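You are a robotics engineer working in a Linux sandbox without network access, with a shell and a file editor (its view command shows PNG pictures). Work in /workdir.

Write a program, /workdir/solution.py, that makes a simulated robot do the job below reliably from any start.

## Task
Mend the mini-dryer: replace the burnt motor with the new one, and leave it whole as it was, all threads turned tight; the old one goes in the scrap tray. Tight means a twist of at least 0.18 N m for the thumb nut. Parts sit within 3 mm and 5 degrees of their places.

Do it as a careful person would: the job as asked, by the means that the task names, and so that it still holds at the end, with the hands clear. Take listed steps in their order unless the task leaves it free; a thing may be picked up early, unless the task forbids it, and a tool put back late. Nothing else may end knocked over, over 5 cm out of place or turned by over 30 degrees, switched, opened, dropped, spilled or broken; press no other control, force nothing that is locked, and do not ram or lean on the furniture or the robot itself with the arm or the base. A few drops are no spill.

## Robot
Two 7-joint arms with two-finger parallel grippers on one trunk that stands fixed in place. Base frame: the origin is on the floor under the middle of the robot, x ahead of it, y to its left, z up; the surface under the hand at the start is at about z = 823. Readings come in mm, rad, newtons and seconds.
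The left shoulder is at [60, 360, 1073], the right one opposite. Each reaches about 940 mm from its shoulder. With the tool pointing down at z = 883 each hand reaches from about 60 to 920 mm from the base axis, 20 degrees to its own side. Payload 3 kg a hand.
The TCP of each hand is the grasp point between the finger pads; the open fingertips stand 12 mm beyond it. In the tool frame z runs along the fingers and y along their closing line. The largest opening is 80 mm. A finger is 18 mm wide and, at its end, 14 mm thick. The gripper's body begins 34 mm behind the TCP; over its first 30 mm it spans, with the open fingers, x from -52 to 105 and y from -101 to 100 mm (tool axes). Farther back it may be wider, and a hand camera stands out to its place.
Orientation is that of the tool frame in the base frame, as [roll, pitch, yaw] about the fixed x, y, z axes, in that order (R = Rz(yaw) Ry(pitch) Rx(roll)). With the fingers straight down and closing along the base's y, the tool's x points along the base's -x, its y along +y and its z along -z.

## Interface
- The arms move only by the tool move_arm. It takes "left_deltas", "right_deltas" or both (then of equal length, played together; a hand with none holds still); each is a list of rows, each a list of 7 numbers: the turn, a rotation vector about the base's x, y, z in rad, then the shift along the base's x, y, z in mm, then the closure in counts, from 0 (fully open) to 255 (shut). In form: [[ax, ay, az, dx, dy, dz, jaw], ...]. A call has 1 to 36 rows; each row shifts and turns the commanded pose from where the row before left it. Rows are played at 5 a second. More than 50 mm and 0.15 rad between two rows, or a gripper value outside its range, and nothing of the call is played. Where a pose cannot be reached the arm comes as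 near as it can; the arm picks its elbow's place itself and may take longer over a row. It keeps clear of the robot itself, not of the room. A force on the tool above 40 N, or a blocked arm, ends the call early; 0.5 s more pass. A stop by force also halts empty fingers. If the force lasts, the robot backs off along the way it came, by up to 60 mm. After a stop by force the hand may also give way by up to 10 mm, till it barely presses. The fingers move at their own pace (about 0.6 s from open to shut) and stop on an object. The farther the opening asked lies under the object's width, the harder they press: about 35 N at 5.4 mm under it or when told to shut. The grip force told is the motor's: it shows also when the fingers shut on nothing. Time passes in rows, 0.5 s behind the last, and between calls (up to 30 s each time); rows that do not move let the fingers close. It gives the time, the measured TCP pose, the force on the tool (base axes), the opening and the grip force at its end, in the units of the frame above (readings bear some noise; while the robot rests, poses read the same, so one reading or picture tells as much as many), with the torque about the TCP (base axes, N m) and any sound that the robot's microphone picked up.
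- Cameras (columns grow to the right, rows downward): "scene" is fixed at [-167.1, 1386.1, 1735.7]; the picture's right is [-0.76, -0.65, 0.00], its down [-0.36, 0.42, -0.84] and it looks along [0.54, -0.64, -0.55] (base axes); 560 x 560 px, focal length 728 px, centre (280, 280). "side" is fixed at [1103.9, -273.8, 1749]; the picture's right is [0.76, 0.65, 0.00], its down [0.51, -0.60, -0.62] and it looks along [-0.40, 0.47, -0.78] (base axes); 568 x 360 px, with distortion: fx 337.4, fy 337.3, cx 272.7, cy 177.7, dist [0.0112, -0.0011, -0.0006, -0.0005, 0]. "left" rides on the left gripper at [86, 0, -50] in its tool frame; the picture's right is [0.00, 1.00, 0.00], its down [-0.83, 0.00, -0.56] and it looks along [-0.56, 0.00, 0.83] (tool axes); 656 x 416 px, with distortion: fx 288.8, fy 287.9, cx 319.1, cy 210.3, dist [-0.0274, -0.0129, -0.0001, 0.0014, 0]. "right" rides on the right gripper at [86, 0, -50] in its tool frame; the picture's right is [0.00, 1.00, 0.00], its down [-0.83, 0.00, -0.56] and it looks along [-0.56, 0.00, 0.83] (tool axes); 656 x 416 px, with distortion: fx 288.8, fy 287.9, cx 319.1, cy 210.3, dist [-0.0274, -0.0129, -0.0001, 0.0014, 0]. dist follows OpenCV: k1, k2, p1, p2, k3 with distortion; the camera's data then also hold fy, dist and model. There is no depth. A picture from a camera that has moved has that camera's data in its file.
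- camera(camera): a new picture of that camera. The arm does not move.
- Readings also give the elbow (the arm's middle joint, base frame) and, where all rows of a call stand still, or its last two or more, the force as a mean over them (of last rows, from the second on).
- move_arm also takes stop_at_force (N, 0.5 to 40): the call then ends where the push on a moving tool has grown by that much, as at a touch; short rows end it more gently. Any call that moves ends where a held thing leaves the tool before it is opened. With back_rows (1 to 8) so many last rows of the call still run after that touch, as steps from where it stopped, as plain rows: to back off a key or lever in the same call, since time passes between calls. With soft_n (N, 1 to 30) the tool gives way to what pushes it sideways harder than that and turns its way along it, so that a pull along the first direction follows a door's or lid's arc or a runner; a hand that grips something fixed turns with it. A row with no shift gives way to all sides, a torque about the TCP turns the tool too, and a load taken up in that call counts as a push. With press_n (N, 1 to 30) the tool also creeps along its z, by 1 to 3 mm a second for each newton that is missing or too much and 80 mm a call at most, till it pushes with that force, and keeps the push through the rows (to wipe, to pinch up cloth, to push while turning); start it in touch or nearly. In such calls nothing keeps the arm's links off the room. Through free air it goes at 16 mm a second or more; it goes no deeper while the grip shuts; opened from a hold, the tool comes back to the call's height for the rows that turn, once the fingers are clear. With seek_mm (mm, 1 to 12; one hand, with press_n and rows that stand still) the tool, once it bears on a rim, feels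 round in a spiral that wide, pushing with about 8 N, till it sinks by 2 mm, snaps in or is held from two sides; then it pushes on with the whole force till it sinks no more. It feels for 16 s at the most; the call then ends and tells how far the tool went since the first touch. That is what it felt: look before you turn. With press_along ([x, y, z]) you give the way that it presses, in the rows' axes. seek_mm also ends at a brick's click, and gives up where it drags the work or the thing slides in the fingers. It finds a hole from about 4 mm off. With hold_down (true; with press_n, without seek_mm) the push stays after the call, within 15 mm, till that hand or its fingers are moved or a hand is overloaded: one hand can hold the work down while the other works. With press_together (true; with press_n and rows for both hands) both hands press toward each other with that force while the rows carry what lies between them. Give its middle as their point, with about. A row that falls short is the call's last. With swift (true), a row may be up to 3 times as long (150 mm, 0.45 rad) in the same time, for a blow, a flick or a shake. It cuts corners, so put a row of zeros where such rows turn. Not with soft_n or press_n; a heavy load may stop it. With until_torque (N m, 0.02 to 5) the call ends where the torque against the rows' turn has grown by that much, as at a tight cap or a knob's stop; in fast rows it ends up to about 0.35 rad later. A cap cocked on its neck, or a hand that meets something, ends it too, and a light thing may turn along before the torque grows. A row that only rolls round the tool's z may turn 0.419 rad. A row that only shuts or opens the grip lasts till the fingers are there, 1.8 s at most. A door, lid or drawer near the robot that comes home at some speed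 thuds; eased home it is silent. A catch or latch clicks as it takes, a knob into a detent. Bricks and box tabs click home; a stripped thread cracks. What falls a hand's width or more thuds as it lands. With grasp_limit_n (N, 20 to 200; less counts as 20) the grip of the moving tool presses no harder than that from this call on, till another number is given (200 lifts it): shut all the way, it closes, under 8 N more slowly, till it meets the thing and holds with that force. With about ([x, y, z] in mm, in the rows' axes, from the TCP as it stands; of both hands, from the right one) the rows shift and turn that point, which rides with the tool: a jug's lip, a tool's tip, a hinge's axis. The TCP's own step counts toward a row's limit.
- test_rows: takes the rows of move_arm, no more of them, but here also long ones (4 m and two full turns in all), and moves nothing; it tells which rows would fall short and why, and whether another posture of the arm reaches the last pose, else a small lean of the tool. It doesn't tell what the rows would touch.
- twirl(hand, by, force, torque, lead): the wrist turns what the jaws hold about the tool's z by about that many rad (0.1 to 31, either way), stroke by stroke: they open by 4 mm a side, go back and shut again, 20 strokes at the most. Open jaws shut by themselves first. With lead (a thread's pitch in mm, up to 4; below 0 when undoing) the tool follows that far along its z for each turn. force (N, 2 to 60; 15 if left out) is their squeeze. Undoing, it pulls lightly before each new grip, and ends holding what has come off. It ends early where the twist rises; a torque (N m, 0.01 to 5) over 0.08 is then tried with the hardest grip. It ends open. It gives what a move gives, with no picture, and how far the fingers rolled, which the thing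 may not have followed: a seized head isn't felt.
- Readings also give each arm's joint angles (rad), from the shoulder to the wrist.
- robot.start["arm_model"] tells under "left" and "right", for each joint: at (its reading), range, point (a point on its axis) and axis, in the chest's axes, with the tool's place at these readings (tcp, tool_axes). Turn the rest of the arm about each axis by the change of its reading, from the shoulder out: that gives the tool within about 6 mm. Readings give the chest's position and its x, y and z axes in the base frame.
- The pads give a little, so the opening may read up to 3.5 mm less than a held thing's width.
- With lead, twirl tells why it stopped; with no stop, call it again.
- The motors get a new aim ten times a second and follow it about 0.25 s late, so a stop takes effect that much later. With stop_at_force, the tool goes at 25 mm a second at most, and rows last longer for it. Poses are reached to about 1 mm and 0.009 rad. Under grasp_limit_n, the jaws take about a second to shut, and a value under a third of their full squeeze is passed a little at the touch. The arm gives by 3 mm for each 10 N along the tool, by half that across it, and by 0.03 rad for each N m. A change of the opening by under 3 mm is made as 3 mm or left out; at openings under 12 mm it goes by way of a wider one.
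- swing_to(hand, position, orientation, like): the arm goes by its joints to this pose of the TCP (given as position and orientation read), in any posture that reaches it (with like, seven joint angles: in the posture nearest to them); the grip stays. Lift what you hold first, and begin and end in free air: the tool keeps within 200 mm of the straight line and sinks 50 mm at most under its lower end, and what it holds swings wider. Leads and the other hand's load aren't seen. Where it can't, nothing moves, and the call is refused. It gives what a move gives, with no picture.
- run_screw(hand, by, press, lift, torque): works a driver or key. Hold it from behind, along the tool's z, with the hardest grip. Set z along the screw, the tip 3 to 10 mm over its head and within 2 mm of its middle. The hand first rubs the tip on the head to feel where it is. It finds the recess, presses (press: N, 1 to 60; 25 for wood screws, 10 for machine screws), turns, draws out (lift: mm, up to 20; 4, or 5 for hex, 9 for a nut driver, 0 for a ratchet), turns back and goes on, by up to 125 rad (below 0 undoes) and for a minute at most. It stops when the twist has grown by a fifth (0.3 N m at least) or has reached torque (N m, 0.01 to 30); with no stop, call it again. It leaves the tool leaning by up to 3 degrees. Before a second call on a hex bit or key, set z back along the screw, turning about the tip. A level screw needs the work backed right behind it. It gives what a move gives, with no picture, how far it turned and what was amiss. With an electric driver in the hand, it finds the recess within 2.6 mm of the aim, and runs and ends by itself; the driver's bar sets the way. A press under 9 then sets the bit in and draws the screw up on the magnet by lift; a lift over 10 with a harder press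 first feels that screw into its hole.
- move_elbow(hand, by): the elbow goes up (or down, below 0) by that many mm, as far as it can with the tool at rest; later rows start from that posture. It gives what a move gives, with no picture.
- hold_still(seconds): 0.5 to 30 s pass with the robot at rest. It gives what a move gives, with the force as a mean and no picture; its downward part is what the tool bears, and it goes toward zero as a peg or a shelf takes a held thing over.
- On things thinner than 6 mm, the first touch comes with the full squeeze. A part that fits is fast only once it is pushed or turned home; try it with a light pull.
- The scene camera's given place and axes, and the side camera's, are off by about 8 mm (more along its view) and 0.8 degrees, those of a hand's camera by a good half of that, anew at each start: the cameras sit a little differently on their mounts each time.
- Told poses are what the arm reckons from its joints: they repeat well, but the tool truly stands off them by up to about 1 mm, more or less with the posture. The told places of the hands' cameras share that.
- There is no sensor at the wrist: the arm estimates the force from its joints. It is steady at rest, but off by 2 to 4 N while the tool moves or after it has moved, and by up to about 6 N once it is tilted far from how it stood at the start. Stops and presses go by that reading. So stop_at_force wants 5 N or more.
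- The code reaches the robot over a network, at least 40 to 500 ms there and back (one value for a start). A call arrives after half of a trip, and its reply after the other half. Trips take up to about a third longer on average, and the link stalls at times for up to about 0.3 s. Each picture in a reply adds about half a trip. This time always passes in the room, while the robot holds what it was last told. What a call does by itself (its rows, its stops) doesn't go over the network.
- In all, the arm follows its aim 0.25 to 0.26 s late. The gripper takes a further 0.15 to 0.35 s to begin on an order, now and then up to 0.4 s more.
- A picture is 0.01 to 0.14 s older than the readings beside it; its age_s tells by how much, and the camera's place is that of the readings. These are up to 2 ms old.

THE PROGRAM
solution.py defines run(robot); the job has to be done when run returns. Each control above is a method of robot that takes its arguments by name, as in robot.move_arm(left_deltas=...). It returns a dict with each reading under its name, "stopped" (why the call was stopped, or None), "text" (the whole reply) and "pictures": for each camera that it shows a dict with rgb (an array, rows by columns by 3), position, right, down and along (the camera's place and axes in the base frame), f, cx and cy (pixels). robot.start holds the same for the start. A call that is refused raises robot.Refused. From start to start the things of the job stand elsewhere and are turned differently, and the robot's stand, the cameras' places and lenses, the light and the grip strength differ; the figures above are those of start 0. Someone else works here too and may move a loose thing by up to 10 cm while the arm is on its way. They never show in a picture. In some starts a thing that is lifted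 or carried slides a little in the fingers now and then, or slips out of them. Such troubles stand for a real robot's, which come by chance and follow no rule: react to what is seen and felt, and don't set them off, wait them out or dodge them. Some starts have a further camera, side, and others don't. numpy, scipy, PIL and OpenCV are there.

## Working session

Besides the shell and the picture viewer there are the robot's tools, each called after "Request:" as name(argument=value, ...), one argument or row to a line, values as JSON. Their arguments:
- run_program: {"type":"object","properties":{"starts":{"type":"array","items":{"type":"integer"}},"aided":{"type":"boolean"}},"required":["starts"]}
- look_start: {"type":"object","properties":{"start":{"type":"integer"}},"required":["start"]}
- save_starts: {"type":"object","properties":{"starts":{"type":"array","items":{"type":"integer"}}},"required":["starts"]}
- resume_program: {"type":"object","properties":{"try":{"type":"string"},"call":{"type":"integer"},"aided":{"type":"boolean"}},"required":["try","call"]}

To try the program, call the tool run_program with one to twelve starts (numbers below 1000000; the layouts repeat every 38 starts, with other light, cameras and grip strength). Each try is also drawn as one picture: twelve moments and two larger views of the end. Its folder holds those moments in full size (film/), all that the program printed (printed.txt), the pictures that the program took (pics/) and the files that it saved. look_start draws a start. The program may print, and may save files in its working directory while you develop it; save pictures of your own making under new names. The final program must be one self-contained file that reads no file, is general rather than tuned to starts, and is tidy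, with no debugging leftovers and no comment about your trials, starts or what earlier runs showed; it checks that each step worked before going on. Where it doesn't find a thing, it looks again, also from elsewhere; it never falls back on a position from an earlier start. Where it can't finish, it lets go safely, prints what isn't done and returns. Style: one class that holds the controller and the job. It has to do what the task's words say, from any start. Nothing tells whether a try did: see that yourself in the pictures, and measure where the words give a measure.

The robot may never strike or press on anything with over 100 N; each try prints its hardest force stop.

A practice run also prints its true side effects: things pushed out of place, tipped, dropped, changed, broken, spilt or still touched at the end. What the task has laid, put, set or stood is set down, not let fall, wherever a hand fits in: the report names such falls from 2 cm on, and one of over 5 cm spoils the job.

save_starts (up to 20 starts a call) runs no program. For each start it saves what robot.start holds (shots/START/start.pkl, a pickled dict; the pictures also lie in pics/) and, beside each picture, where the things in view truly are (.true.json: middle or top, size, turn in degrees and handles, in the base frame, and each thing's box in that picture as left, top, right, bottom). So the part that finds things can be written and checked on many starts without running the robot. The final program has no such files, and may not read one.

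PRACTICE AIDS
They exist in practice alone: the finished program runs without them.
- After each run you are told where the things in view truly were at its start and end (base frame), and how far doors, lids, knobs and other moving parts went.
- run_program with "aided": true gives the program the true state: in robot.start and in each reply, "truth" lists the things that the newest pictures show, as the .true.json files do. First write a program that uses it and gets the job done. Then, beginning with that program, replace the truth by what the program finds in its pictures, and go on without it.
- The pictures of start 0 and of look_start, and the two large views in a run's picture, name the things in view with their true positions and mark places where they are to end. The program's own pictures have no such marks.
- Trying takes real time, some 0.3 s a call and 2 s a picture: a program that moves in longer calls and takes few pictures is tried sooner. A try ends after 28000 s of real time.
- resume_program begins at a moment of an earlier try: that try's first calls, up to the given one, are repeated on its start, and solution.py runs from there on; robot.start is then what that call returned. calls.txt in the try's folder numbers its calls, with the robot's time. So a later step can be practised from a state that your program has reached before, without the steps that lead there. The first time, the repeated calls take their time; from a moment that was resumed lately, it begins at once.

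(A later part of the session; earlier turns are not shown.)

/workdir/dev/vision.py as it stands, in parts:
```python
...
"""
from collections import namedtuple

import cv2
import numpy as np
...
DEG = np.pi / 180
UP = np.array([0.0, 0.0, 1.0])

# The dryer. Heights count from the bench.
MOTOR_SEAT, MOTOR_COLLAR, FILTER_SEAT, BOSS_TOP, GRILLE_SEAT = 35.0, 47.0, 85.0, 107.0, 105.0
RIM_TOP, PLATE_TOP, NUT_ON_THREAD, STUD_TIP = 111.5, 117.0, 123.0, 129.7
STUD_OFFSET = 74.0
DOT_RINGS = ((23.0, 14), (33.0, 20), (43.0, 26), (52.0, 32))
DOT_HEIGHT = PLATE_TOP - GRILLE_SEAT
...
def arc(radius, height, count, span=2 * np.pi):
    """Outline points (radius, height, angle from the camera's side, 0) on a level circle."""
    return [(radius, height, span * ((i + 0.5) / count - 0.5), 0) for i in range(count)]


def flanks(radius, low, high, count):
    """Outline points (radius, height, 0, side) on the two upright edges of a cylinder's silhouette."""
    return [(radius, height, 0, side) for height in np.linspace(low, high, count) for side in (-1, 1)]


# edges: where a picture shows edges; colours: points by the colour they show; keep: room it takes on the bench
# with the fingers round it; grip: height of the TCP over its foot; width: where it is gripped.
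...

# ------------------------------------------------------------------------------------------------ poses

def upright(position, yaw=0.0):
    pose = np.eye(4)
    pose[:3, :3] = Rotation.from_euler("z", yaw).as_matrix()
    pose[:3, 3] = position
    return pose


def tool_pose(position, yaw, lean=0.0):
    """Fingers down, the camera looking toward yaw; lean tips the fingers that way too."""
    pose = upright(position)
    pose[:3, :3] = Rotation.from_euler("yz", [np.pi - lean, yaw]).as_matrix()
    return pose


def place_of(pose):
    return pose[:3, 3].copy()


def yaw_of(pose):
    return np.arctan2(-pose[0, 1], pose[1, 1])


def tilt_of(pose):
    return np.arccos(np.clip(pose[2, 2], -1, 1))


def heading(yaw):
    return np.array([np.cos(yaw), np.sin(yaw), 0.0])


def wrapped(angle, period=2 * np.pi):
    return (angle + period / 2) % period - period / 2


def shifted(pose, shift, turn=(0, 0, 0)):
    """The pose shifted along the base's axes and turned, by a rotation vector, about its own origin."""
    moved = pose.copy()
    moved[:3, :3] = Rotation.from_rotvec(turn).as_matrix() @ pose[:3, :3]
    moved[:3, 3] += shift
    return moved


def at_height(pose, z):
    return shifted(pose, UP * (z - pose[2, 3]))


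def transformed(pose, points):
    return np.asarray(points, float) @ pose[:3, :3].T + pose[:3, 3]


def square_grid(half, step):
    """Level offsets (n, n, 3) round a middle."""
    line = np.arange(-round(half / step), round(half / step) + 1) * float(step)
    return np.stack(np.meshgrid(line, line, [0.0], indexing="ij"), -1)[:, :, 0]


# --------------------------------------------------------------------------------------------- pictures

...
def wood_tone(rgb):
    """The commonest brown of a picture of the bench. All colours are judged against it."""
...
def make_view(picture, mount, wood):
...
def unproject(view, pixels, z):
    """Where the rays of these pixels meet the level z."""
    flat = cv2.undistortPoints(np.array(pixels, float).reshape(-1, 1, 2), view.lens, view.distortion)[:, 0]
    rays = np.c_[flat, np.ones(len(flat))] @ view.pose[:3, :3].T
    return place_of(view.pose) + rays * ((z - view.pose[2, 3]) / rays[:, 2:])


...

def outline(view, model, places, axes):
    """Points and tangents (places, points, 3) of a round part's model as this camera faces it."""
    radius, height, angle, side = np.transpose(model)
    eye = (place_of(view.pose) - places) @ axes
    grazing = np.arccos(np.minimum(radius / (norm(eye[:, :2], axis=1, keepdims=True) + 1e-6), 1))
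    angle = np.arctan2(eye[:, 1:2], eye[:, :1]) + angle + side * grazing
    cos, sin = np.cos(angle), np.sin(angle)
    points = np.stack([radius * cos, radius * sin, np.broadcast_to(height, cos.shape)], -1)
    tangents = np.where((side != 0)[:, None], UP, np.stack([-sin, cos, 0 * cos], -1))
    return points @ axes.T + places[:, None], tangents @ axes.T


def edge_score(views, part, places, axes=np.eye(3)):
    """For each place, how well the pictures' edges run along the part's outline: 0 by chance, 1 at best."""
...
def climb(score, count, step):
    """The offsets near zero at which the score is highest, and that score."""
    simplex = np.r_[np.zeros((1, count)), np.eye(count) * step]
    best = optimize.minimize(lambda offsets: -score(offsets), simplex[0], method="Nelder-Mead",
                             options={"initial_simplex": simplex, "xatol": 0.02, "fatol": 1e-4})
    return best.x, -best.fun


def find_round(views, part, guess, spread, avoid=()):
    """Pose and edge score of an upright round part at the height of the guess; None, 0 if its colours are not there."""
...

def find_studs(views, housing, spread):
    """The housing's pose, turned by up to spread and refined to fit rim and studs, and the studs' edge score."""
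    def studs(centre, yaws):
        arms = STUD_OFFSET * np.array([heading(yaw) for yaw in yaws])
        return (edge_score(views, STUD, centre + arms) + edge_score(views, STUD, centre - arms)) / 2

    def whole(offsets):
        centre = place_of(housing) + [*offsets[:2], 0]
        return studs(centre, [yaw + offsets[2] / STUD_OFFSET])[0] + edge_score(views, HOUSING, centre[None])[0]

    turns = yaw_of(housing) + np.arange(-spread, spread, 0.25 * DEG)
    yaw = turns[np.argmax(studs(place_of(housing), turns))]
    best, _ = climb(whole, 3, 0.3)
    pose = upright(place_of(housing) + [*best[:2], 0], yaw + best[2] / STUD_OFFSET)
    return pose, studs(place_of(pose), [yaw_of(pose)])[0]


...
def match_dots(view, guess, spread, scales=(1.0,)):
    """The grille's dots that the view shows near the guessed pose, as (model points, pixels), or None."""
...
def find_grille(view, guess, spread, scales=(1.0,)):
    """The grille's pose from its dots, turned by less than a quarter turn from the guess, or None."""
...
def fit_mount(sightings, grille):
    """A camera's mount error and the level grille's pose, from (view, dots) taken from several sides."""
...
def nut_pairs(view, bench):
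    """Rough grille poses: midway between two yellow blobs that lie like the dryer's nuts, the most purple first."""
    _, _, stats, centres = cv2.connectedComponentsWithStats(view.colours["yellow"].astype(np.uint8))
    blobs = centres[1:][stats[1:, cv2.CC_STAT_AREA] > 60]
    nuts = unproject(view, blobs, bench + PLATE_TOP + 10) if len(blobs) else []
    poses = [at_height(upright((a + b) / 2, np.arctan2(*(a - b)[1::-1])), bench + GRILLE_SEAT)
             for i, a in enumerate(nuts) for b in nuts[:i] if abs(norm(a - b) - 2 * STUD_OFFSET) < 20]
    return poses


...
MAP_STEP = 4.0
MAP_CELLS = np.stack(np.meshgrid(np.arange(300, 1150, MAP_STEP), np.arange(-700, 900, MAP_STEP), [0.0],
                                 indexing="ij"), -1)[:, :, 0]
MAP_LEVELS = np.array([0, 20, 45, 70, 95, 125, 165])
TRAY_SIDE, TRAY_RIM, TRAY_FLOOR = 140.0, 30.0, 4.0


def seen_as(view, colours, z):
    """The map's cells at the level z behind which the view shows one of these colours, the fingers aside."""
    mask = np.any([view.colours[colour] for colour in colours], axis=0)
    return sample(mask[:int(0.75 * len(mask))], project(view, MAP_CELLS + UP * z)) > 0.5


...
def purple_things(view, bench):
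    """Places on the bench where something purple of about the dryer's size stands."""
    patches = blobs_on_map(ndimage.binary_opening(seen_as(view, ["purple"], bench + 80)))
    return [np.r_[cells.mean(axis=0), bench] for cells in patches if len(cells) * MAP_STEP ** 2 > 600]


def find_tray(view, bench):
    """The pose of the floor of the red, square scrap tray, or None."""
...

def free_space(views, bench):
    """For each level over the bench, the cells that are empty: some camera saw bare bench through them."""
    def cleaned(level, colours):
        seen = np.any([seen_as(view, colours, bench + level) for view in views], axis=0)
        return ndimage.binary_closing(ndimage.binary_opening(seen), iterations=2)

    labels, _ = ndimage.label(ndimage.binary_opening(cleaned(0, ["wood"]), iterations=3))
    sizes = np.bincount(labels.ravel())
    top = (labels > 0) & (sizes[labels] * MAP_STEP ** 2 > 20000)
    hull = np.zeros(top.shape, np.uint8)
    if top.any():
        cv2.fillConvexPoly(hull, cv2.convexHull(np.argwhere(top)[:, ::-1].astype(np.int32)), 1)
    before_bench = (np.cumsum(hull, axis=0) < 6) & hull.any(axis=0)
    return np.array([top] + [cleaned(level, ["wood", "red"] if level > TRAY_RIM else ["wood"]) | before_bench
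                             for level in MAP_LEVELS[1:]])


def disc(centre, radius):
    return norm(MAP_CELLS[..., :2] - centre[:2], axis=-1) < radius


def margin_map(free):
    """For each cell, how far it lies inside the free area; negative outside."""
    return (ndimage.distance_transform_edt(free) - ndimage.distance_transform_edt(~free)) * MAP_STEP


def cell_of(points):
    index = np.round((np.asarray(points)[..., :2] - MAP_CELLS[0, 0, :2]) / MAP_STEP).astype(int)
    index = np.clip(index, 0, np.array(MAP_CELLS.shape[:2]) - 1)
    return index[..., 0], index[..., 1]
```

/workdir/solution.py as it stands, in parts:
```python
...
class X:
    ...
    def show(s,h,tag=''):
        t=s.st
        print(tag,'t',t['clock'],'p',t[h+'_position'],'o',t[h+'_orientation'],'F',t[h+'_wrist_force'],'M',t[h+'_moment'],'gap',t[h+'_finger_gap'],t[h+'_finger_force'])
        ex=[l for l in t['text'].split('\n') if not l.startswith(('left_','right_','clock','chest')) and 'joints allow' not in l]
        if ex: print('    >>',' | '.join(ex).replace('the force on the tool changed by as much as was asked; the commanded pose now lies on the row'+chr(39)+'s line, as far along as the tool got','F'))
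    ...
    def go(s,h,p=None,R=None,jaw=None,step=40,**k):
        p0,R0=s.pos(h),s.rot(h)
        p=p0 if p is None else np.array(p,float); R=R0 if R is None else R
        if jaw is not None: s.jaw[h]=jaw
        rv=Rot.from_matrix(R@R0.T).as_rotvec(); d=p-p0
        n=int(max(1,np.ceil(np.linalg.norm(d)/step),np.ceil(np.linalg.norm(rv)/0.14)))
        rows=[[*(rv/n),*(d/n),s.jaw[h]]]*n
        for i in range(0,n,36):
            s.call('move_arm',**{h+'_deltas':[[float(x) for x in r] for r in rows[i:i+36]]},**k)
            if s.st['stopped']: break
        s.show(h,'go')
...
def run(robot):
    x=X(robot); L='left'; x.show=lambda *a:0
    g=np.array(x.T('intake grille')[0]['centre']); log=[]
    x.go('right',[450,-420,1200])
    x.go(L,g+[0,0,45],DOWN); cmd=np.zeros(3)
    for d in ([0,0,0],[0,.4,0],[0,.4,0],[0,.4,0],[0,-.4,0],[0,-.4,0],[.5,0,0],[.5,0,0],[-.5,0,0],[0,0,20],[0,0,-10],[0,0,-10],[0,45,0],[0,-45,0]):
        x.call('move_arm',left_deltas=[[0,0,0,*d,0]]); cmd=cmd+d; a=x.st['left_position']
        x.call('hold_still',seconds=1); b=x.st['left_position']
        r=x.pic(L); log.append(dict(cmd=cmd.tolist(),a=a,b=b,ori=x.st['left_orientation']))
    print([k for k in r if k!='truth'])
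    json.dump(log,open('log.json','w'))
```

```bash
cd /workdir && python3 - <<'E'
s=open('dev/vision.py').read()
a=s.index('# edges: where a picture'); b=s.index('# ------------------------------------------------------------------------------------------------ poses')
s=s[:a]+'''# edges and colours: what a picture shows of it. levels: the heights its foot may rest at, its seat first.
# grip: the TCP's height over its foot. width, opening, squeeze: the jaws on it, before it, and their most force.
# radius and span: the bench it takes, all round and, with the fingers, along their closing line.
Part = namedtuple("Part", "name edges colours levels grip width opening radius span squeeze",
                  defaults=((0,), 0, 0, 0, 0, 0, 200))
NUT_EDGES = arc(13.5, 19, 28) + arc(13.5, 0, 20, 2.4) + flanks(13.5, 3, 15, 5)
MOTOR_EDGES = (arc(13, 70, 24) + arc(11.2, 72, 12) + arc(26.3, 47.7, 28, 4.6) + arc(24.3, 50, 10, 3)
               + arc(13, 50, 8, 2.4) + arc(25.6, 0, 12, 2) + flanks(13, 54, 66, 3) + flanks(26.3, 8, 42, 5))
NUTS = [Part(name, NUT_EDGES, {"yellow": arc(8, 19, 8) + arc(13.5, 9, 8, 2)}, (PLATE_TOP, NUT_ON_THREAD, 0),
             grip=15, width=27, opening=46, radius=14, span=38) for name in ("first thumb nut", "second thumb nut")]
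GRILLE = Part("intake grille", None, None, (GRILLE_SEAT, 0), grip=28, width=30, opening=50, radius=59, span=86)
FILTER = Part("air filter", arc(29, 22, 48) + arc(13.9, 22, 28) + arc(29, 0, 12, 2),
              {"amber": arc(18, 22, 10) + arc(25, 22, 14)}, (FILTER_SEAT, BOSS_TOP, 0),
              grip=17, width=58, opening=68, radius=29, span=50, squeeze=20)
OLD_MOTOR = Part("burnt motor", MOTOR_EDGES, {"grey": arc(6, 72, 6), "dark": arc(19.5, 50, 16, 4)},
                 (MOTOR_SEAT, MOTOR_COLLAR, TRAY_FLOOR, 0), grip=65, width=26, opening=48, radius=27, span=30)
NEW_MOTOR = OLD_MOTOR._replace(name="new motor", colours={"grey": arc(6, 72, 6), "copper": arc(19.5, 50, 16, 4)},
                               levels=(MOTOR_SEAT, MOTOR_COLLAR, BOARD_TOP, 0))
HOUSING = Part("dryer", arc(59, RIM_TOP, 72) + arc(54.7, RIM_TOP, 96), {"purple": arc(57, RIM_TOP, 36)}, grip=125)
STUD = Part("stud", arc(2, STUD_TIP, 16) + arc(3, STUD_TIP - 1.5, 16) + flanks(3, 118, 127, 8), {})


'''+s[b:]
s=s.replace("STUD_OFFSET = 74.0\n","STUD_OFFSET, THREAD_PITCH = 74.0, 1.0\nBOARD_TOP, TRAY_FLOOR, TRAY_RIM, TRAY_SIDE = 8.0, 4.0, 30.0, 140.0\n").replace("TRAY_SIDE, TRAY_RIM, TRAY_FLOOR = 140.0, 30.0, 4.0\n","")
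s=s.replace("# The dryer. Heights count from the bench.","# The dryer, the spare part's board and the scrap tray. Heights count from the bench.")
s=s.replace('''def heading(yaw):''','''def lean_of(pose):
    return np.arcsin(pose[:3, 2] @ heading(yaw_of(pose)))


def heading(yaw):''')
s=s.replace('''that lie like the dryer's nuts, the most purple first."""''','''that lie like the dryer's nuts."""''')
s=s.replace('''    poses = [at_height(upright((a + b) / 2, np.arctan2(*(a - b)[1::-1])), bench + GRILLE_SEAT)
             for i, a in enumerate(nuts) for b in nuts[:i] if abs(norm(a - b) - 2 * STUD_OFFSET) < 20]
    return poses
''','''    return [at_height(upright((a + b) / 2, np.arctan2(*(a - b)[1::-1])), bench + GRILLE_SEAT)
            for i, a in enumerate(nuts) for b in nuts[:i] if abs(norm(a - b) - 2 * STUD_OFFSET) < 20]
''')
s=s.replace('''def find_studs(''','''def find_held(view, part, tool, in_hand):
    """How a held round part has slid between the pads (along the tool's x and z, degrees about y), and its score."""
    def scores(shifts, turn):
        pose = tool @ slid(in_hand, (0, 0, turn))
        return edge_score([view], part, place_of(pose) + shifts @ tool[:3, [0, 2]].T, pose[:3, :3])

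    shifts = square_grid(8, 0.5)[..., :2].reshape(-1, 2) + [0, 4]
    turns = np.arange(-12, 13, 2)
    table = np.array([scores(shifts, turn) for turn in turns])
    i, j = np.unravel_index(table.argmax(), table.shape)
    change, score = climb(lambda offsets: scores(shifts[j:j + 1] + offsets[:2], turns[i] + offsets[2])[0], 3, 0.3)
    return np.r_[shifts[j], turns[i]] + change, score


def slid(in_hand, slide):
    return shifted(np.eye(4), [slide[0], 0, slide[1]], [0, slide[2] * DEG, 0]) @ in_hand


def find_studs(''')
a=s.index('def free_space('); b=s.index('def disc(')
s=s[:a]+'''def free_space(views, bench):
    """For each level, the cells that are empty: some camera saw bare bench through them or beneath them.

    The lowest level is the bare bench itself. Its extent is taken from the cameras that stood well behind
    the front edge, since the bench's front has the colour of its top.
    """
    def cleared(views, colours, level):
        seen = np.any([seen_as(view, colours, bench + level) for view in views], axis=0)
        return ndimage.binary_closing(ndimage.binary_opening(seen), iterations=2)

    middle = np.mean([view.pose[0, 3] for view in views])
    far_views = [view for view in views if view.pose[0, 3] >= middle]
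    labels, _ = ndimage.label(ndimage.binary_opening(cleared(far_views, ["wood"], 0), iterations=3))
    wide = (labels > 0) & (np.bincount(labels.ravel())[labels] * MAP_STEP ** 2 > 20000)
    top = np.zeros(wide.shape, np.uint8)
    if wide.any():
        cv2.fillConvexPoly(top, cv2.convexHull(np.argwhere(wide)[:, ::-1].astype(np.int32)), 1)
    bare = cleared(views, ["wood"], 0) & (top > 0)
    before_bench = (np.cumsum(top, axis=0) < 6) & top.any(axis=0)
    above = [cleared(views, ["wood", "red"] if level > TRAY_RIM else ["wood"], level) | before_bench
             for level in MAP_LEVELS[1:]]
    return np.logical_or.accumulate([bare] + above)


'''+s[b:]
open('dev/vision.py','w').write(s)
E
cat > dev/job.py <<'E'


# ------------------------------------------------------------------------------------------------- arms

LEFT, RIGHT = "left", "right"
SIDE = {LEFT: 1, RIGHT: -1}
ARM_LENGTH, WRIST_OFFSET, HAND_LENGTH, ROLL_LIMIT = 705.0, 88.0, 207.0, 145 * DEG
BENCH_ABOUT = 823.0
SURVEY_HEIGHT, TRAVEL_HEIGHT, OVER_DRYER, LOOK_DISTANCE = 340.0, 255.0, 150.0, 85.0
ALL_YAWS = np.arange(0, 360, 15) * DEG
TIGHT = 0.18
# The outline of the gripper body's underside, in the tool's axes.
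HAND_OUTLINE = np.array([(x, y, -34) for x in (-35, 0, 35) for y in (-101, -78, -55, 55, 78, 101)]
                        + [(x, y, -34) for x in (-52, 60, 82, 105) for y in (-30, 0, 30)])


def shoulder(hand):
    return np.array([60.0, 360.0 * SIDE[hand], 1073.0])


def bearing(hand, places):
    arm = places - shoulder(hand)
    return np.arctan2(arm[..., 1], arm[..., 0])


def wrist_roll(hand, places, yaw):
    """How far from the middle of its range the last joint stands when the tool has this yaw there."""
    return wrapped(yaw - bearing(hand, places) + SIDE[hand] * 45 * DEG)


def overreach(hand, places, fingers=-UP):
    """By how much the arm is too short to put the TCP at these places with the fingers pointing this way."""
    arm = places - HAND_LENGTH * fingers - shoulder(hand)
    return np.hypot(arm @ fingers, norm(np.cross(arm, fingers), axis=-1) - WRIST_OFFSET) - ARM_LENGTH


def within_reach(hand, pose):
    """The pose, drawn in toward the shoulder as far as the arm needs."""
    while (excess := overreach(hand, place_of(pose), pose[:3, 2])) > 4:
        pose = shifted(pose, (3 - excess) * heading(bearing(hand, place_of(pose))))
    return pose


Spot = namedtuple("Spot", "rating place yaw lean")


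class Setback(Exception):
    """A step did not work as it should."""


class DryerRepair:
    """Drives the robot through the repair."""

    def __init__(self, robot):
        self.robot, self.state = robot, robot.start
        self.wood = {hand: wood_tone(robot.start["pictures"][hand]["rgb"]) for hand in SIDE}
        self.mount = {hand: np.zeros(6) for hand in SIDE}
        self.jaw = {hand: 0 for hand in SIDE}
        self.lean = {hand: 0.0 for hand in SIDE}
        self.bench = BENCH_ABOUT
        self.housing = self.tray = self.free = self.room = None
        self.loose = {}  # part's name: its pose, while it is not in its place in the dryer
        self.spots = {}  # part's name: the Spot where it is laid aside
        self.held = {}   # hand: the part in it, and that part's pose in the tool's frame

    # -------------------------------------------------------------------------------------------- job

    def run(self):
        steps = [("find the dryer", self.find_dryer), ("bring the dryer within reach", self.bring_dryer_near),
                 ("find the new motor, the scrap tray and room for the parts", self.lay_out)]
        steps += [(f"take off the {part.name}", partial(self.take_off, part)) for part in (*NUTS, GRILLE, FILTER)]
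        steps += [("take out the burnt motor", self.take_out_motor), ("scrap the burnt motor", self.scrap_motor)]
        steps += [(f"fit the {part.name}", partial(self.put_on, part)) for part in (NEW_MOTOR, FILTER, GRILLE, *NUTS)]
        steps += [("put the dryer back", self.put_dryer_back), ("check the dryer", self.check_dryer)]
        for index, (_, step) in enumerate(steps):
            if not self.attempt(step):
                print("Not done:", "; ".join(name for name, _ in steps[index:]))
                break
        else:
            print("The dryer is mended and the burnt motor is in the scrap tray.")
        for hand in SIDE:
            self.attempt(partial(self.retire, hand))

    def attempt(self, step):
        """Does a step, and after a setback frees the hands and begins it again. Tells whether it worked."""
        for count in range(4):
            try:
                if count:
                    self.recover()
                step()
                return True
            except (Setback, self.robot.Refused) as setback:
                print(f"Setback: {setback}.")
        return False

    def recover(self):
        for hand in SIDE:
            self.travel(hand, at_height(self.tool(hand), self.bench + TRAVEL_HEIGHT))
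            if hand in self.held:
                self.lay_aside(hand)
            self.retire(hand)
        if self.free is not None:
            self.locate_dryer()

    def retire(self, hand):
        if hand in self.held:
            self.lay_aside(hand)
        self.travel(hand, tool_pose([450, 420 * SIDE[hand], self.bench + SURVEY_HEIGHT], 0))

    def take_off(self, part):
        self.pick_up(LEFT, part)
        self.lay_aside(LEFT)

    def take_out_motor(self):
        self.pick_up(LEFT, OLD_MOTOR)
        if OLD_MOTOR.name in self.spots:
            self.lay_aside(LEFT)
        else:
            self.set_in_tray(LEFT)

    def scrap_motor(self):
        hand = RIGHT if OLD_MOTOR.name in self.spots else LEFT
        if not self.in_tray(self.loose[OLD_MOTOR.name]):
            self.retire(LEFT)
            self.pick_up(hand, OLD_MOTOR)
            self.set_in_tray(hand)
        if not self.in_tray(self.find(hand, OLD_MOTOR)[0]):
            raise Setback("the burnt motor is not in the scrap tray")
        self.retire(RIGHT)

    def put_on(self, part):
        self.pick_up(LEFT, part)
        self.insert(part)
        if part in NUTS:
            self.tighten(part)
        self.let_go(LEFT, part)
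        del self.loose[part.name]

    def check_dryer(self):
        self.locate_dryer()
        for part in (GRILLE, *NUTS):
            pose, _ = self.find(LEFT, part)
            if norm(place_of(pose) - place_of(self.seat(part))) > 3 or tilt_of(pose) > 3 * DEG:
                raise Setback(f"the {part.name} is not in its place")

    # -------------------------------------------------------------------------------------- the dryer

    def seat(self, part):
        """A part's pose in the whole dryer."""
        side = 2 * NUTS.index(part) - 1 if part in NUTS else 0
        return self.housing @ upright([side * STUD_OFFSET, 0, part.levels[0]])

    def find_dryer(self):
        """Finds the grille, and on its dots the bench's height and how the two cameras sit."""
        self.retire(RIGHT)
        self.mount[LEFT], grille = self.calibrate(LEFT, self.first_sight())
        if grille is None:
            raise Setback("the grille's dots were not seen from enough sides")
        self.bench = grille[2, 3] - GRILLE_SEAT
        self.housing = at_height(grille, self.bench)
        self.home = place_of(self.housing)
        self.retire(LEFT)
        self.mount[RIGHT], _ = self.calibrate(RIGHT, grille)

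    def first_sight(self):
        for overview in self.overviews(LEFT):
            for place in purple_things(overview, self.bench):
                for turn in (-90 * DEG, 90 * DEG):
                    yaw = bearing(LEFT, place) + turn
                    view = self.look_from(LEFT, tool_pose(place + UP * (TRAVEL_HEIGHT + 30), yaw))
                    for guess in nut_pairs(view, self.bench):
                        grille = find_grille(view, guess, 15, np.arange(0.88, 1.13, 0.03))
                        if grille is not None:
                            return upright(place_of(grille), yaw_of(grille))
        raise Setback("the dryer was not seen")

    def calibrate(self, hand, grille):
        """The camera's mount error and the grille's pose; no change and None if too few views show the dots."""
        plate = place_of(grille) + UP * DOT_HEIGHT
        ahead = bearing(hand, plate)
        poses = [tool_pose(plate + UP * 100 + side * heading(ahead + 90 * DEG) - 20 * heading(ahead), ahead)
                 for side in (80, -80)]
        poses += [tool_pose(plate + UP * 80, ahead + SIDE[hand] * turn * DEG) for turn in (90, 0, -90, -180)]
        poses += [tool_pose(plate, ahead - SIDE[hand] * 90 * DEG, lean * DEG) @ upright(-90 * UP) for lean in (25, -20)]
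        sightings = []
        for pose in poses:
            self.travel(hand, pose, over=OVER_DRYER + 50)
            view = make_view(self.picture(hand), np.zeros(6), self.wood[hand])
            dots = match_dots(view, grille, 21, np.arange(0.91, 1.1, 0.03))
            if dots is not None:
                sightings.append((view, dots))
        return fit_mount(sightings, grille) if len(sightings) >= 5 else (self.mount[hand], None)

    def locate_dryer(self):
        pose, _ = self.find(LEFT, HOUSING if GRILLE.name in self.loose else GRILLE)
        self.housing = upright([*pose[:2, 3], self.bench], yaw_of(pose))

    def dryer_overreach(self, shifts):
        """By how much the left arm would be too short to lift the parts off the dryer, were it shifted."""
        tops = [at_height(self.seat(part), self.bench + OVER_DRYER + part.grip) for part in (OLD_MOTOR, *NUTS)]
        return np.max([overreach(LEFT, place_of(top) + shifts) for top in tops], axis=0)

    def bring_dryer_near(self):
        if self.dryer_overreach(0) <= 0:
            return
        self.survey()
        centre, axis = place_of(self.housing), self.housing[:3, 0]
        outline = np.any([disc(centre + reach * axis, 36) for reach in range(-150, 151, 25)], axis=0) | disc(centre, 80)
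        cells = MAP_CELLS[outline & ~self.free[1]]
        floor, air = (margin_map(self.free[level] | outline & ~self.free[1]) for level in (0, 1))
        shifts = square_grid(160, MAP_STEP).reshape(-1, 3)
        shifts = shifts[self.dryer_overreach(shifts) < -6]
        slack = np.minimum(floor[cell_of(centre + shifts)] - GRILLE.radius, air[cell_of(cells + shifts[:, None])].min(1))
        if not np.any(slack > -20):
            raise Setback("there is no room for the dryer within reach")
        self.slide_dryer(centre + shifts[np.argmax(np.minimum(slack, 10) - 0.3 * norm(shifts, axis=1))])
        if self.dryer_overreach(0) > 0:
            raise Setback("the dryer is still out of reach")

    def put_dryer_back(self):
        if self.displaced:
            self.slide_dryer(self.home)

    def slide_dryer(self, place):
        """Takes the whole dryer's weight by the grille's knob and slides it to a place on the bench."""
        grille = self.reach_for(LEFT, GRILLE, ALL_YAWS, np.array([0, -6, -12]) * DEG)
        self.grasp(LEFT, GRILLE)
        self.displaced = True
        start = self.tool(LEFT)
        end = shifted(start, (place - place_of(grille)) * [1, 1, 0])
        try:
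            self.follow(LEFT, [shifted(start, UP * 7)], step=2)
            self.follow(LEFT, [at_height(end, self.tool(LEFT)[2, 3])], stop_at_force=15)
            self.follow(LEFT, [shifted(self.tool(LEFT), -UP * 7)], step=2)
        finally:
            self.let_go(LEFT, GRILLE)
        self.housing = upright(place, yaw_of(grille))
        self.locate_dryer()
        if norm(place_of(self.housing) - place) > 10:
            raise Setback("the dryer did not slide all the way")

    # -------------------------------------------------------------------------------------- the bench

    def overviews(self, hand):
        """Views straight down on all that the arm reaches, from a near and a far row of places."""
        for radius, turn, angles in ((620, 0, (-24, -4, 16)), (780, -175, (14, -5, -24))):
            for angle in SIDE[hand] * np.array(angles) * DEG:
                pose = tool_pose(shoulder(hand) + radius * heading(angle), angle + SIDE[hand] * turn * DEG, -20 * DEG)
                yield self.look_from(hand, at_height(pose, self.bench + SURVEY_HEIGHT))

    def survey(self):
        """Maps the free bench and the free air over it. Gives the views."""
        views = []
        for hand, other in ((RIGHT, LEFT), (LEFT, RIGHT)):
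            self.retire(other)
            views += self.overviews(hand)
        self.free = free_space(views, self.bench)
        centre = place_of(self.housing)
        dryer = disc(centre, 65) | np.any([disc(place_of(self.seat(nut)), 18) for nut in NUTS], axis=0)
        self.room = np.array([margin_map(free & ~dryer if level < RIM_TOP else free | disc(centre, 130))
                              for level, free in zip(MAP_LEVELS, self.free)])
        return views

    def lay_out(self):
        views = self.survey()
        trays = [tray for view in views if (tray := find_tray(view, self.bench)) is not None]
        middles = [unproject(view, [view.lens[:2, 2] * [1, 0.7]], self.bench + BOARD_TOP)[0] for view in views]
        motor, score = max((find_round([view], NEW_MOTOR, middle, 200) for view, middle in zip(views, middles)),
                           key=lambda sighting: sighting[1])
        if not trays or score < SEEN:
            raise Setback(f"the {NEW_MOTOR.name if trays else 'scrap tray'} was not seen")
        usual = np.median([place_of(tray) for tray in trays], axis=0)
        self.tray = min(trays, key=lambda tray: norm(place_of(tray) - usual))
        self.loose[NEW_MOTOR.name] = motor
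        self.free[0] &= ~disc(place_of(motor), 90) & ~disc(place_of(self.housing), 90)
        self.spots = {}
        if self.tray_spot(LEFT, 0).rating < 10:
            self.plan_handover()
        for part in (GRILLE, FILTER, *NUTS):
            self.spot_for(part)

    def plan_handover(self):
        """Chooses where the burnt motor changes hands, and the lean with which the right hand carries it."""
        options = []
        for lean in np.array([0, -8, 8, -16, 16, -24]) * DEG:
            spot = self.bench_spot(OLD_MOTOR, (LEFT, 0), (RIGHT, lean))
            options.append((min(spot.rating, self.tray_spot(RIGHT, lean).rating), lean, spot))
        rating, self.lean[RIGHT], self.spots[OLD_MOTOR.name] = max(options, key=lambda option: option[0])
        if rating < -5:
            raise Setback("there is no clear way to the scrap tray")

    def rate(self, hand, places, yaw, lean):
        """For each TCP place, the gripper's clearance, less a little for leaning and for facing away from the robot."""
        pose = tool_pose(np.zeros(3), yaw, lean)
        points = places[:, None] + transformed(pose, HAND_OUTLINE)
        levels = np.maximum(np.searchsorted(MAP_LEVELS, points[..., 2] - self.bench - 3) - 1, 0)
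        clearance = np.minimum(self.room[(levels, *cell_of(points))].min(axis=1), 30)
        able = (overreach(hand, places + 40 * UP, pose[:3, 2]) < 0) & (abs(wrist_roll(hand, places, yaw)) < ROLL_LIMIT)
        return clearance - 15 * abs(lean) - np.cos(yaw - bearing(hand, places)) - 1000 * ~able

    def best_spot(self, part, floor, z, *users):
        """The roomiest Spot on a floor for the first of the (hand, lean) that have to get at the part there."""
        (hand, lean), margin = users[0], margin_map(floor)
        places = MAP_CELLS[margin > part.radius] + UP * z
        places = places[norm((places - shoulder(hand))[:, :2], axis=1) < 900]
        if not len(places):
            return Spot(-np.inf, None, 0, lean)
        grips = places + UP * part.grip
        limit = np.min([margin[cell_of(places)] - part.radius]
                       + [np.max([self.rate(other, grips, yaw, tip) for yaw in ALL_YAWS], axis=0)
                          for other, tip in users[1:]], axis=0)
        ratings = []
        for yaw in ALL_YAWS:
            ends = [places + side * (part.span - 12) * heading(yaw + 90 * DEG) for side in (-1, 1)]
            slack = np.minimum(margin[cell_of(ends)].min(axis=0) - 12, limit)
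            ratings.append(np.minimum(self.rate(hand, grips, yaw, lean), slack))
        merit = np.array(ratings) - 0.01 * norm(places - place_of(self.housing), axis=1)
        turn, best = np.unravel_index(merit.argmax(), merit.shape)
        return Spot(ratings[turn][best], places[best], ALL_YAWS[turn], lean)

    def bench_spot(self, part, *users):
        floor = self.free[0].copy()
        for other in (*NUTS, GRILLE, FILTER, OLD_MOTOR, NEW_MOTOR):
            if other.name in self.spots:
                spot = self.spots[other.name]
                end = (other.span - 12) * heading(spot.yaw + 90 * DEG)
                floor &= ~(disc(spot.place, other.radius) | disc(spot.place + end, 14) | disc(spot.place - end, 14))
        return self.best_spot(part, floor, self.bench, *users)

    def tray_spot(self, hand, lean):
        floor = np.abs(transformed(inv(self.tray), MAP_CELLS)[..., :2]).max(axis=-1) < TRAY_SIDE / 2 - 8
        return self.best_spot(OLD_MOTOR, floor, self.tray[2, 3], (hand, lean))

    def spot_for(self, part, hand=LEFT):
        if part.name not in self.spots:
            users = [(LEFT, 0), (RIGHT, self.lean[RIGHT])] if part is OLD_MOTOR else [(LEFT, 0)]
            spot = self.bench_spot(part, *users)
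            if spot.rating < 0:
                raise Setback(f"there is no room on the bench for the {part.name}")
            self.spots[part.name] = spot
        spot = self.spots[part.name]
        return spot if hand == LEFT else self.best_grip(hand, spot.place, part.grip, ALL_YAWS, [self.lean[hand]])

    def best_grip(self, hand, place, height, yaws, leans):
        return max((Spot(self.rate(hand, (place + UP * height)[None], yaw, lean)[0], place, yaw, lean)
                    for yaw in yaws for lean in leans), key=lambda spot: spot.rating)

    def in_tray(self, pose):
        x, y, z = transformed(inv(self.tray), place_of(pose))
        return max(abs(x), abs(y)) < TRAY_SIDE / 2 - OLD_MOTOR.radius + 5 and abs(z) < 8

    # ---------------------------------------------------------------------------------------- looking

    def picture(self, hand):
        self.call(hand, "hold_still", seconds=0.8)
        return self.robot.camera(camera=hand)["pictures"][hand]

    def look_from(self, hand, pose):
        self.travel(hand, pose)
        return make_view(self.picture(hand), self.mount[hand], self.wood[hand])

    def where(self, part):
        return self.loose.get(part.name, self.seat(part))

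    def grip_yaws(self, part, pose):
        """The grille is held with its ears along the closing line; in the dryer the hand keeps between the studs."""
        if part is GRILLE:
            return yaw_of(pose) + np.array([-105, -90, -75, 75, 90, 105]) * DEG
        if norm((place_of(pose) - place_of(self.housing))[:2]) < 30:
            return yaw_of(self.housing) + np.array([45, 135, 225, 315]) * DEG
        return ALL_YAWS

    def recognise(self, views, part, guess, spread):
        """A part's pose near the guess and how well it fits the views; None, 0 if it is not there."""
        if part is GRILLE:
            poses = [pose for view in views if (pose := find_grille(view, guess, spread)) is not None]
            return (poses[-1], 1.0) if poses else (None, 0.0)
        twins = [place_of(self.where(nut)) for nut in NUTS if part in NUTS and nut is not part]
        pose, score = find_round(views, part, place_of(guess), spread, twins)
        if score < SEEN:
            return None, 0.0
        pose = upright(place_of(pose), yaw_of(guess))
        return (find_studs(views, pose, 90 * DEG)[0] if part is HOUSING else pose), score

    def find(self, hand, part, yaws=None, leans=None):
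        """A part's pose, seen from just over it, and the Spot from which to grip it."""
        for _ in range(3):
            guess = self.where(part)
            grip = self.best_grip(hand, place_of(guess), part.grip,
                                  self.grip_yaws(part, guess) if yaws is None else yaws,
                                  [self.lean[hand]] if leans is None else leans)
            view = self.look_from(hand, tool_pose(grip.place + UP * (part.grip + LOOK_DISTANCE), grip.yaw, grip.lean))
            pose, _ = self.recognise([view], part, guess, 6 if hand == LEFT else 15)
            if pose is not None:
                return pose, grip
            self.search(hand, part)
        raise Setback(f"the {part.name} was not seen from close by")

    def search(self, hand, part):
        """Looks for a part from two sides, where it was last and then round about, at each level it may rest at."""
        last = self.where(part)
        ahead = bearing(hand, place_of(last))
        for aside in (0, 150, -150, 300, -300):
            guess = upright(place_of(last) + aside * heading(ahead + 90 * DEG), yaw_of(last))
            station = [*guess[:2, 3], self.bench + TRAVEL_HEIGHT + 30]
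            views = [self.look_from(hand, tool_pose(station, ahead + turn * DEG, -10 * DEG)) for turn in (-70, 70)]
            pose, _ = max((self.recognise(views, part, at_height(guess, self.bench + level), 130)
                           for level in part.levels), key=lambda sighting: sighting[1])
            if pose is not None and part.name in self.loose:
                self.loose[part.name] = pose
                return
            if pose is not None:
                self.housing = upright(place_of(self.housing) + (place_of(pose) - place_of(last)) * [1, 1, 0],
                                       yaw_of(pose))
                return
        raise Setback(f"the {part.name} was not seen")

    def find_seat(self, view, part):
        """The pose of the held part's seat, from a view past that part."""
        guess = at_height(self.seat(part), self.bench)
        pose, score = find_round([view], STUD if part in NUTS else HOUSING, place_of(guess), 6)
        if part is GRILLE and pose is not None:
            pose, score = find_studs([view], upright(place_of(pose), yaw_of(guess)), 8 * DEG)
        if score < SEEN / 2:
            raise Setback(f"the seat of the {part.name} is not where it was")
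        if part not in NUTS:
            self.housing = pose if part is GRILLE else upright(place_of(pose), yaw_of(guess))
        return shifted(pose, UP * part.levels[0])

    def note_slide(self, hand, view):
        """Corrects the held part's pose in the hand if the view shows that it has slid."""
        part, in_hand = self.held[hand]
        tool = self.tool(hand)
        if part is GRILLE:
            pose = find_grille(view, tool @ in_hand, 9, (0.88, 0.92, 0.96, 1.0))
            in_hand = in_hand if pose is None else inv(tool) @ pose
        else:
            slide, score = find_held(view, part, tool, in_hand)
            if score > SEEN and np.any(np.abs(slide) > (1.5, 1.5, 4)):
                in_hand = slid(in_hand, slide)
        self.held[hand] = part, in_hand

    # --------------------------------------------------------------------------------------- handling

    def reach_for(self, hand, part, yaws=None, leans=None):
        """Puts the open fingers round a part. Gives its pose."""
        self.jaw[hand] = jaw_counts(part.opening)
        pose, grip = self.find(hand, part, yaws, leans)
        goal = tool_pose(transformed(pose, UP * part.grip), grip.yaw, grip.lean)
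        self.follow(hand, [shifted(goal, UP * 35)])
        if self.follow(hand, [goal], stop_at_force=9):
            raise Setback(f"the hand met something on its way to the {part.name}")
        self.align(hand, goal, 0.5)
        return pose

    def grasp(self, hand, part):
        self.set_jaws(hand, 0, part.squeeze)
        if abs(self.state[f"{hand}_finger_gap"] - part.width) > 4:
            self.set_jaws(hand, part.opening)
            raise Setback(f"the fingers missed the {part.name}")

    def pick_up(self, hand, part):
        if part is NEW_MOTOR:
            self.search(hand, part)
        pose = self.reach_for(hand, part)
        tool = self.tool(hand)
        in_hand = inv(tool) @ (pose if part is GRILLE else upright(place_of(pose), yaw_of(tool)))
        in_hand[1, 3] = 0
        if part in NUTS and norm((place_of(pose) - place_of(self.seat(part)))[:2]) < 8:
            self.undo(part)
        self.grasp(hand, part)
        self.held[hand], self.loose[part.name] = (part, in_hand), pose
        rise = self.bench + OVER_DRYER - pose[2, 3] if pose[2, 3] > self.bench + 20 else 40
        if self.follow(hand, [shifted(self.tool(hand), UP * rise)], stop_at_force=15):
            self.follow(hand, [at_height(self.tool(hand), tool[2, 3])], stop_at_force=20)
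            self.let_go(hand, part)
            raise Setback(f"the {part.name} did not come free")

    def let_go(self, hand, part):
        self.held.pop(hand, None)
        self.set_jaws(hand, part.opening)
        self.follow(hand, [shifted(self.tool(hand), UP * 40)], step=15)

    def holding_at(self, hand, place, yaw):
        """The tool's pose, at this yaw, that stands the held part upright at a place."""
        to_tool = inv(self.held[hand][1])
        return upright(place, yaw - yaw_of(to_tool)) @ to_tool

    def held_pose(self, hand):
        return self.tool(hand) @ self.held[hand][1]

    def set_down(self, hand, spot):
        """Lowers the held part till it is felt to stand on the spot, and lets go. Tells whether it got there."""
        part = self.held[hand][0]
        self.note_slide(hand, self.look_from(hand, shifted(self.holding_at(hand, spot.place, spot.yaw), UP * 90)))
        goal = self.holding_at(hand, spot.place, spot.yaw)
        touched = self.follow(hand, [shifted(goal, UP * 40), shifted(goal, -UP * 8)], stop_at_force=7)
        place = place_of(self.held_pose(hand))
        if not touched or place[2] > spot.place[2] + 10:
            return False
        self.loose[part.name] = upright([*place[:2], spot.place[2]], yaw_of(self.held_pose(hand)))
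        self.let_go(hand, part)
        return True

    def lay_aside(self, hand):
        part = self.held[hand][0]
        spot = self.spot_for(part, hand)
        if not self.set_down(hand, spot):
            self.free[0] &= ~disc(spot.place, part.span + 30)
            del self.spots[part.name]
            raise Setback(f"the place for the {part.name} is not free")

    def set_in_tray(self, hand):
        for turn in (0, 60, -60):
            yaw = bearing(hand, place_of(self.tray)) + turn * DEG
            station = place_of(self.tray) + 200 * heading(yaw + 90 * DEG) - 60 * heading(yaw) + UP * SURVEY_HEIGHT
            tray = find_tray(self.look_from(hand, tool_pose(station, yaw)), self.bench)
            if tray is not None:
                self.tray = tray
                break
        else:
            raise Setback("the scrap tray was not seen")
        spot = self.tray_spot(hand, self.lean[hand])
        if spot.rating < -10 or not self.set_down(hand, spot):
            raise Setback("the burnt motor could not be set down in the scrap tray")

    def insert(self, part):
        """Lowers the held part into its seat; where it stays up on an edge, tries again a little to the side."""
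        guess = self.seat(part)
        if part is GRILLE:
            yaws = yaw_of(guess) + yaw_of(inv(self.held[LEFT][1])) + np.array([0, np.pi])
        else:
            yaws = self.grip_yaws(part, guess)
        yaw = self.best_grip(LEFT, place_of(guess), part.grip, yaws, [0]).yaw
        above = place_of(at_height(guess, self.bench + OVER_DRYER))
        view = self.look_from(LEFT, self.holding_at(LEFT, above + 50 * heading(yaw), yaw))
        self.note_slide(LEFT, view)
        seat = self.find_seat(view, part)
        if part is GRILLE:
            yaw += wrapped(yaw_of(seat) + yaw_of(inv(self.held[LEFT][1])) - yaw, np.pi)
        goal = self.holding_at(LEFT, place_of(seat), yaw)
        mouth = {NEW_MOTOR.name: MOTOR_COLLAR, FILTER.name: BOSS_TOP}.get(part.name, STUD_TIP) + 3 - part.levels[0]
        home = NUT_ON_THREAD - PLATE_TOP if part in NUTS else 0
        self.follow(LEFT, [shifted(goal, UP * (OVER_DRYER - part.levels[0]))], step=20)
        self.follow(LEFT, [shifted(goal, UP * mouth)], stop_at_force=9)
        for offset in FEELING:
            trial = shifted(goal, offset * (1.6 if part in (NEW_MOTOR, FILTER) else 1))
            self.follow(LEFT, [shifted(trial, UP * mouth)])
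            self.align(LEFT, shifted(trial, UP * mouth), 0.25)
            self.follow(LEFT, [shifted(trial, UP * (home - 6))], step=2, stop_at_force=11)
            if self.held_pose(LEFT)[2, 3] < seat[2, 3] + home + 3:
                self.follow(LEFT, [shifted(self.tool(LEFT), UP * 2)])
                self.loose[part.name] = shifted(seat, UP * home)
                return
            self.follow(LEFT, [shifted(self.tool(LEFT), UP * 7)])
        raise Setback(f"the {part.name} did not go into its seat")

    # ------------------------------------------------------------------------------------- thumb nuts

    def twirl(self, by, **options):
        """Turns the nut between the fingers till the twirl stops or has gone that far. Gives why, and how far."""
        rolled, stopped = 0.0, None
        for _ in range(8):
            stopped = self.call(LEFT, "twirl", hand=LEFT, by=float(np.sign(by) * min(abs(by) - rolled, 31)), force=20,
                                lead=float(np.sign(by) * THREAD_PITCH), **options)
            rolled += abs(self.state["fingers rolled"])
            if stopped or rolled > abs(by) - 1:
                break
        return stopped or "", rolled

    def undo(self, nut):
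        stopped, _ = self.twirl(-THREAD_ANGLE - 15)
        if "come off" not in stopped:
            self.let_go(LEFT, nut)
            raise Setback(f"the {nut.name} did not come off")

    def tighten(self, nut):
        del self.held[LEFT]
        self.loose[nut.name] = self.seat(nut)
        stopped, rolled = self.twirl(THREAD_ANGLE + 10, torque=1.6 * TIGHT)
        if "twist" not in stopped or rolled < THREAD_ANGLE - 12:
            self.let_go(LEFT, nut)
            raise Setback(f"the {nut.name} did not run down its thread")
        if not any(self.proof_twist(nut) > 1.25 * TIGHT for _ in range(4)):
            self.let_go(LEFT, nut)
            raise Setback(f"the {nut.name} is not tight")

    def proof_twist(self, nut):
        """Turns a seated nut on a little, in a grip that slips before the thread is harmed. Gives the twist it bore."""
        self.set_jaws(LEFT, 0, 27)
        self.follow(LEFT, [shifted(self.tool(LEFT), 0, -0.03 * UP)])
        self.call(LEFT, "hold_still", seconds=0.5)
        loaded = self.state["left_moment"][2]
        self.set_jaws(LEFT, nut.opening)
        return loaded - self.state["left_moment"][2]

    # ----------------------------------------------------------------------------------------- motion

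    def tool(self, hand):
        pose = upright(self.state[f"{hand}_position"])
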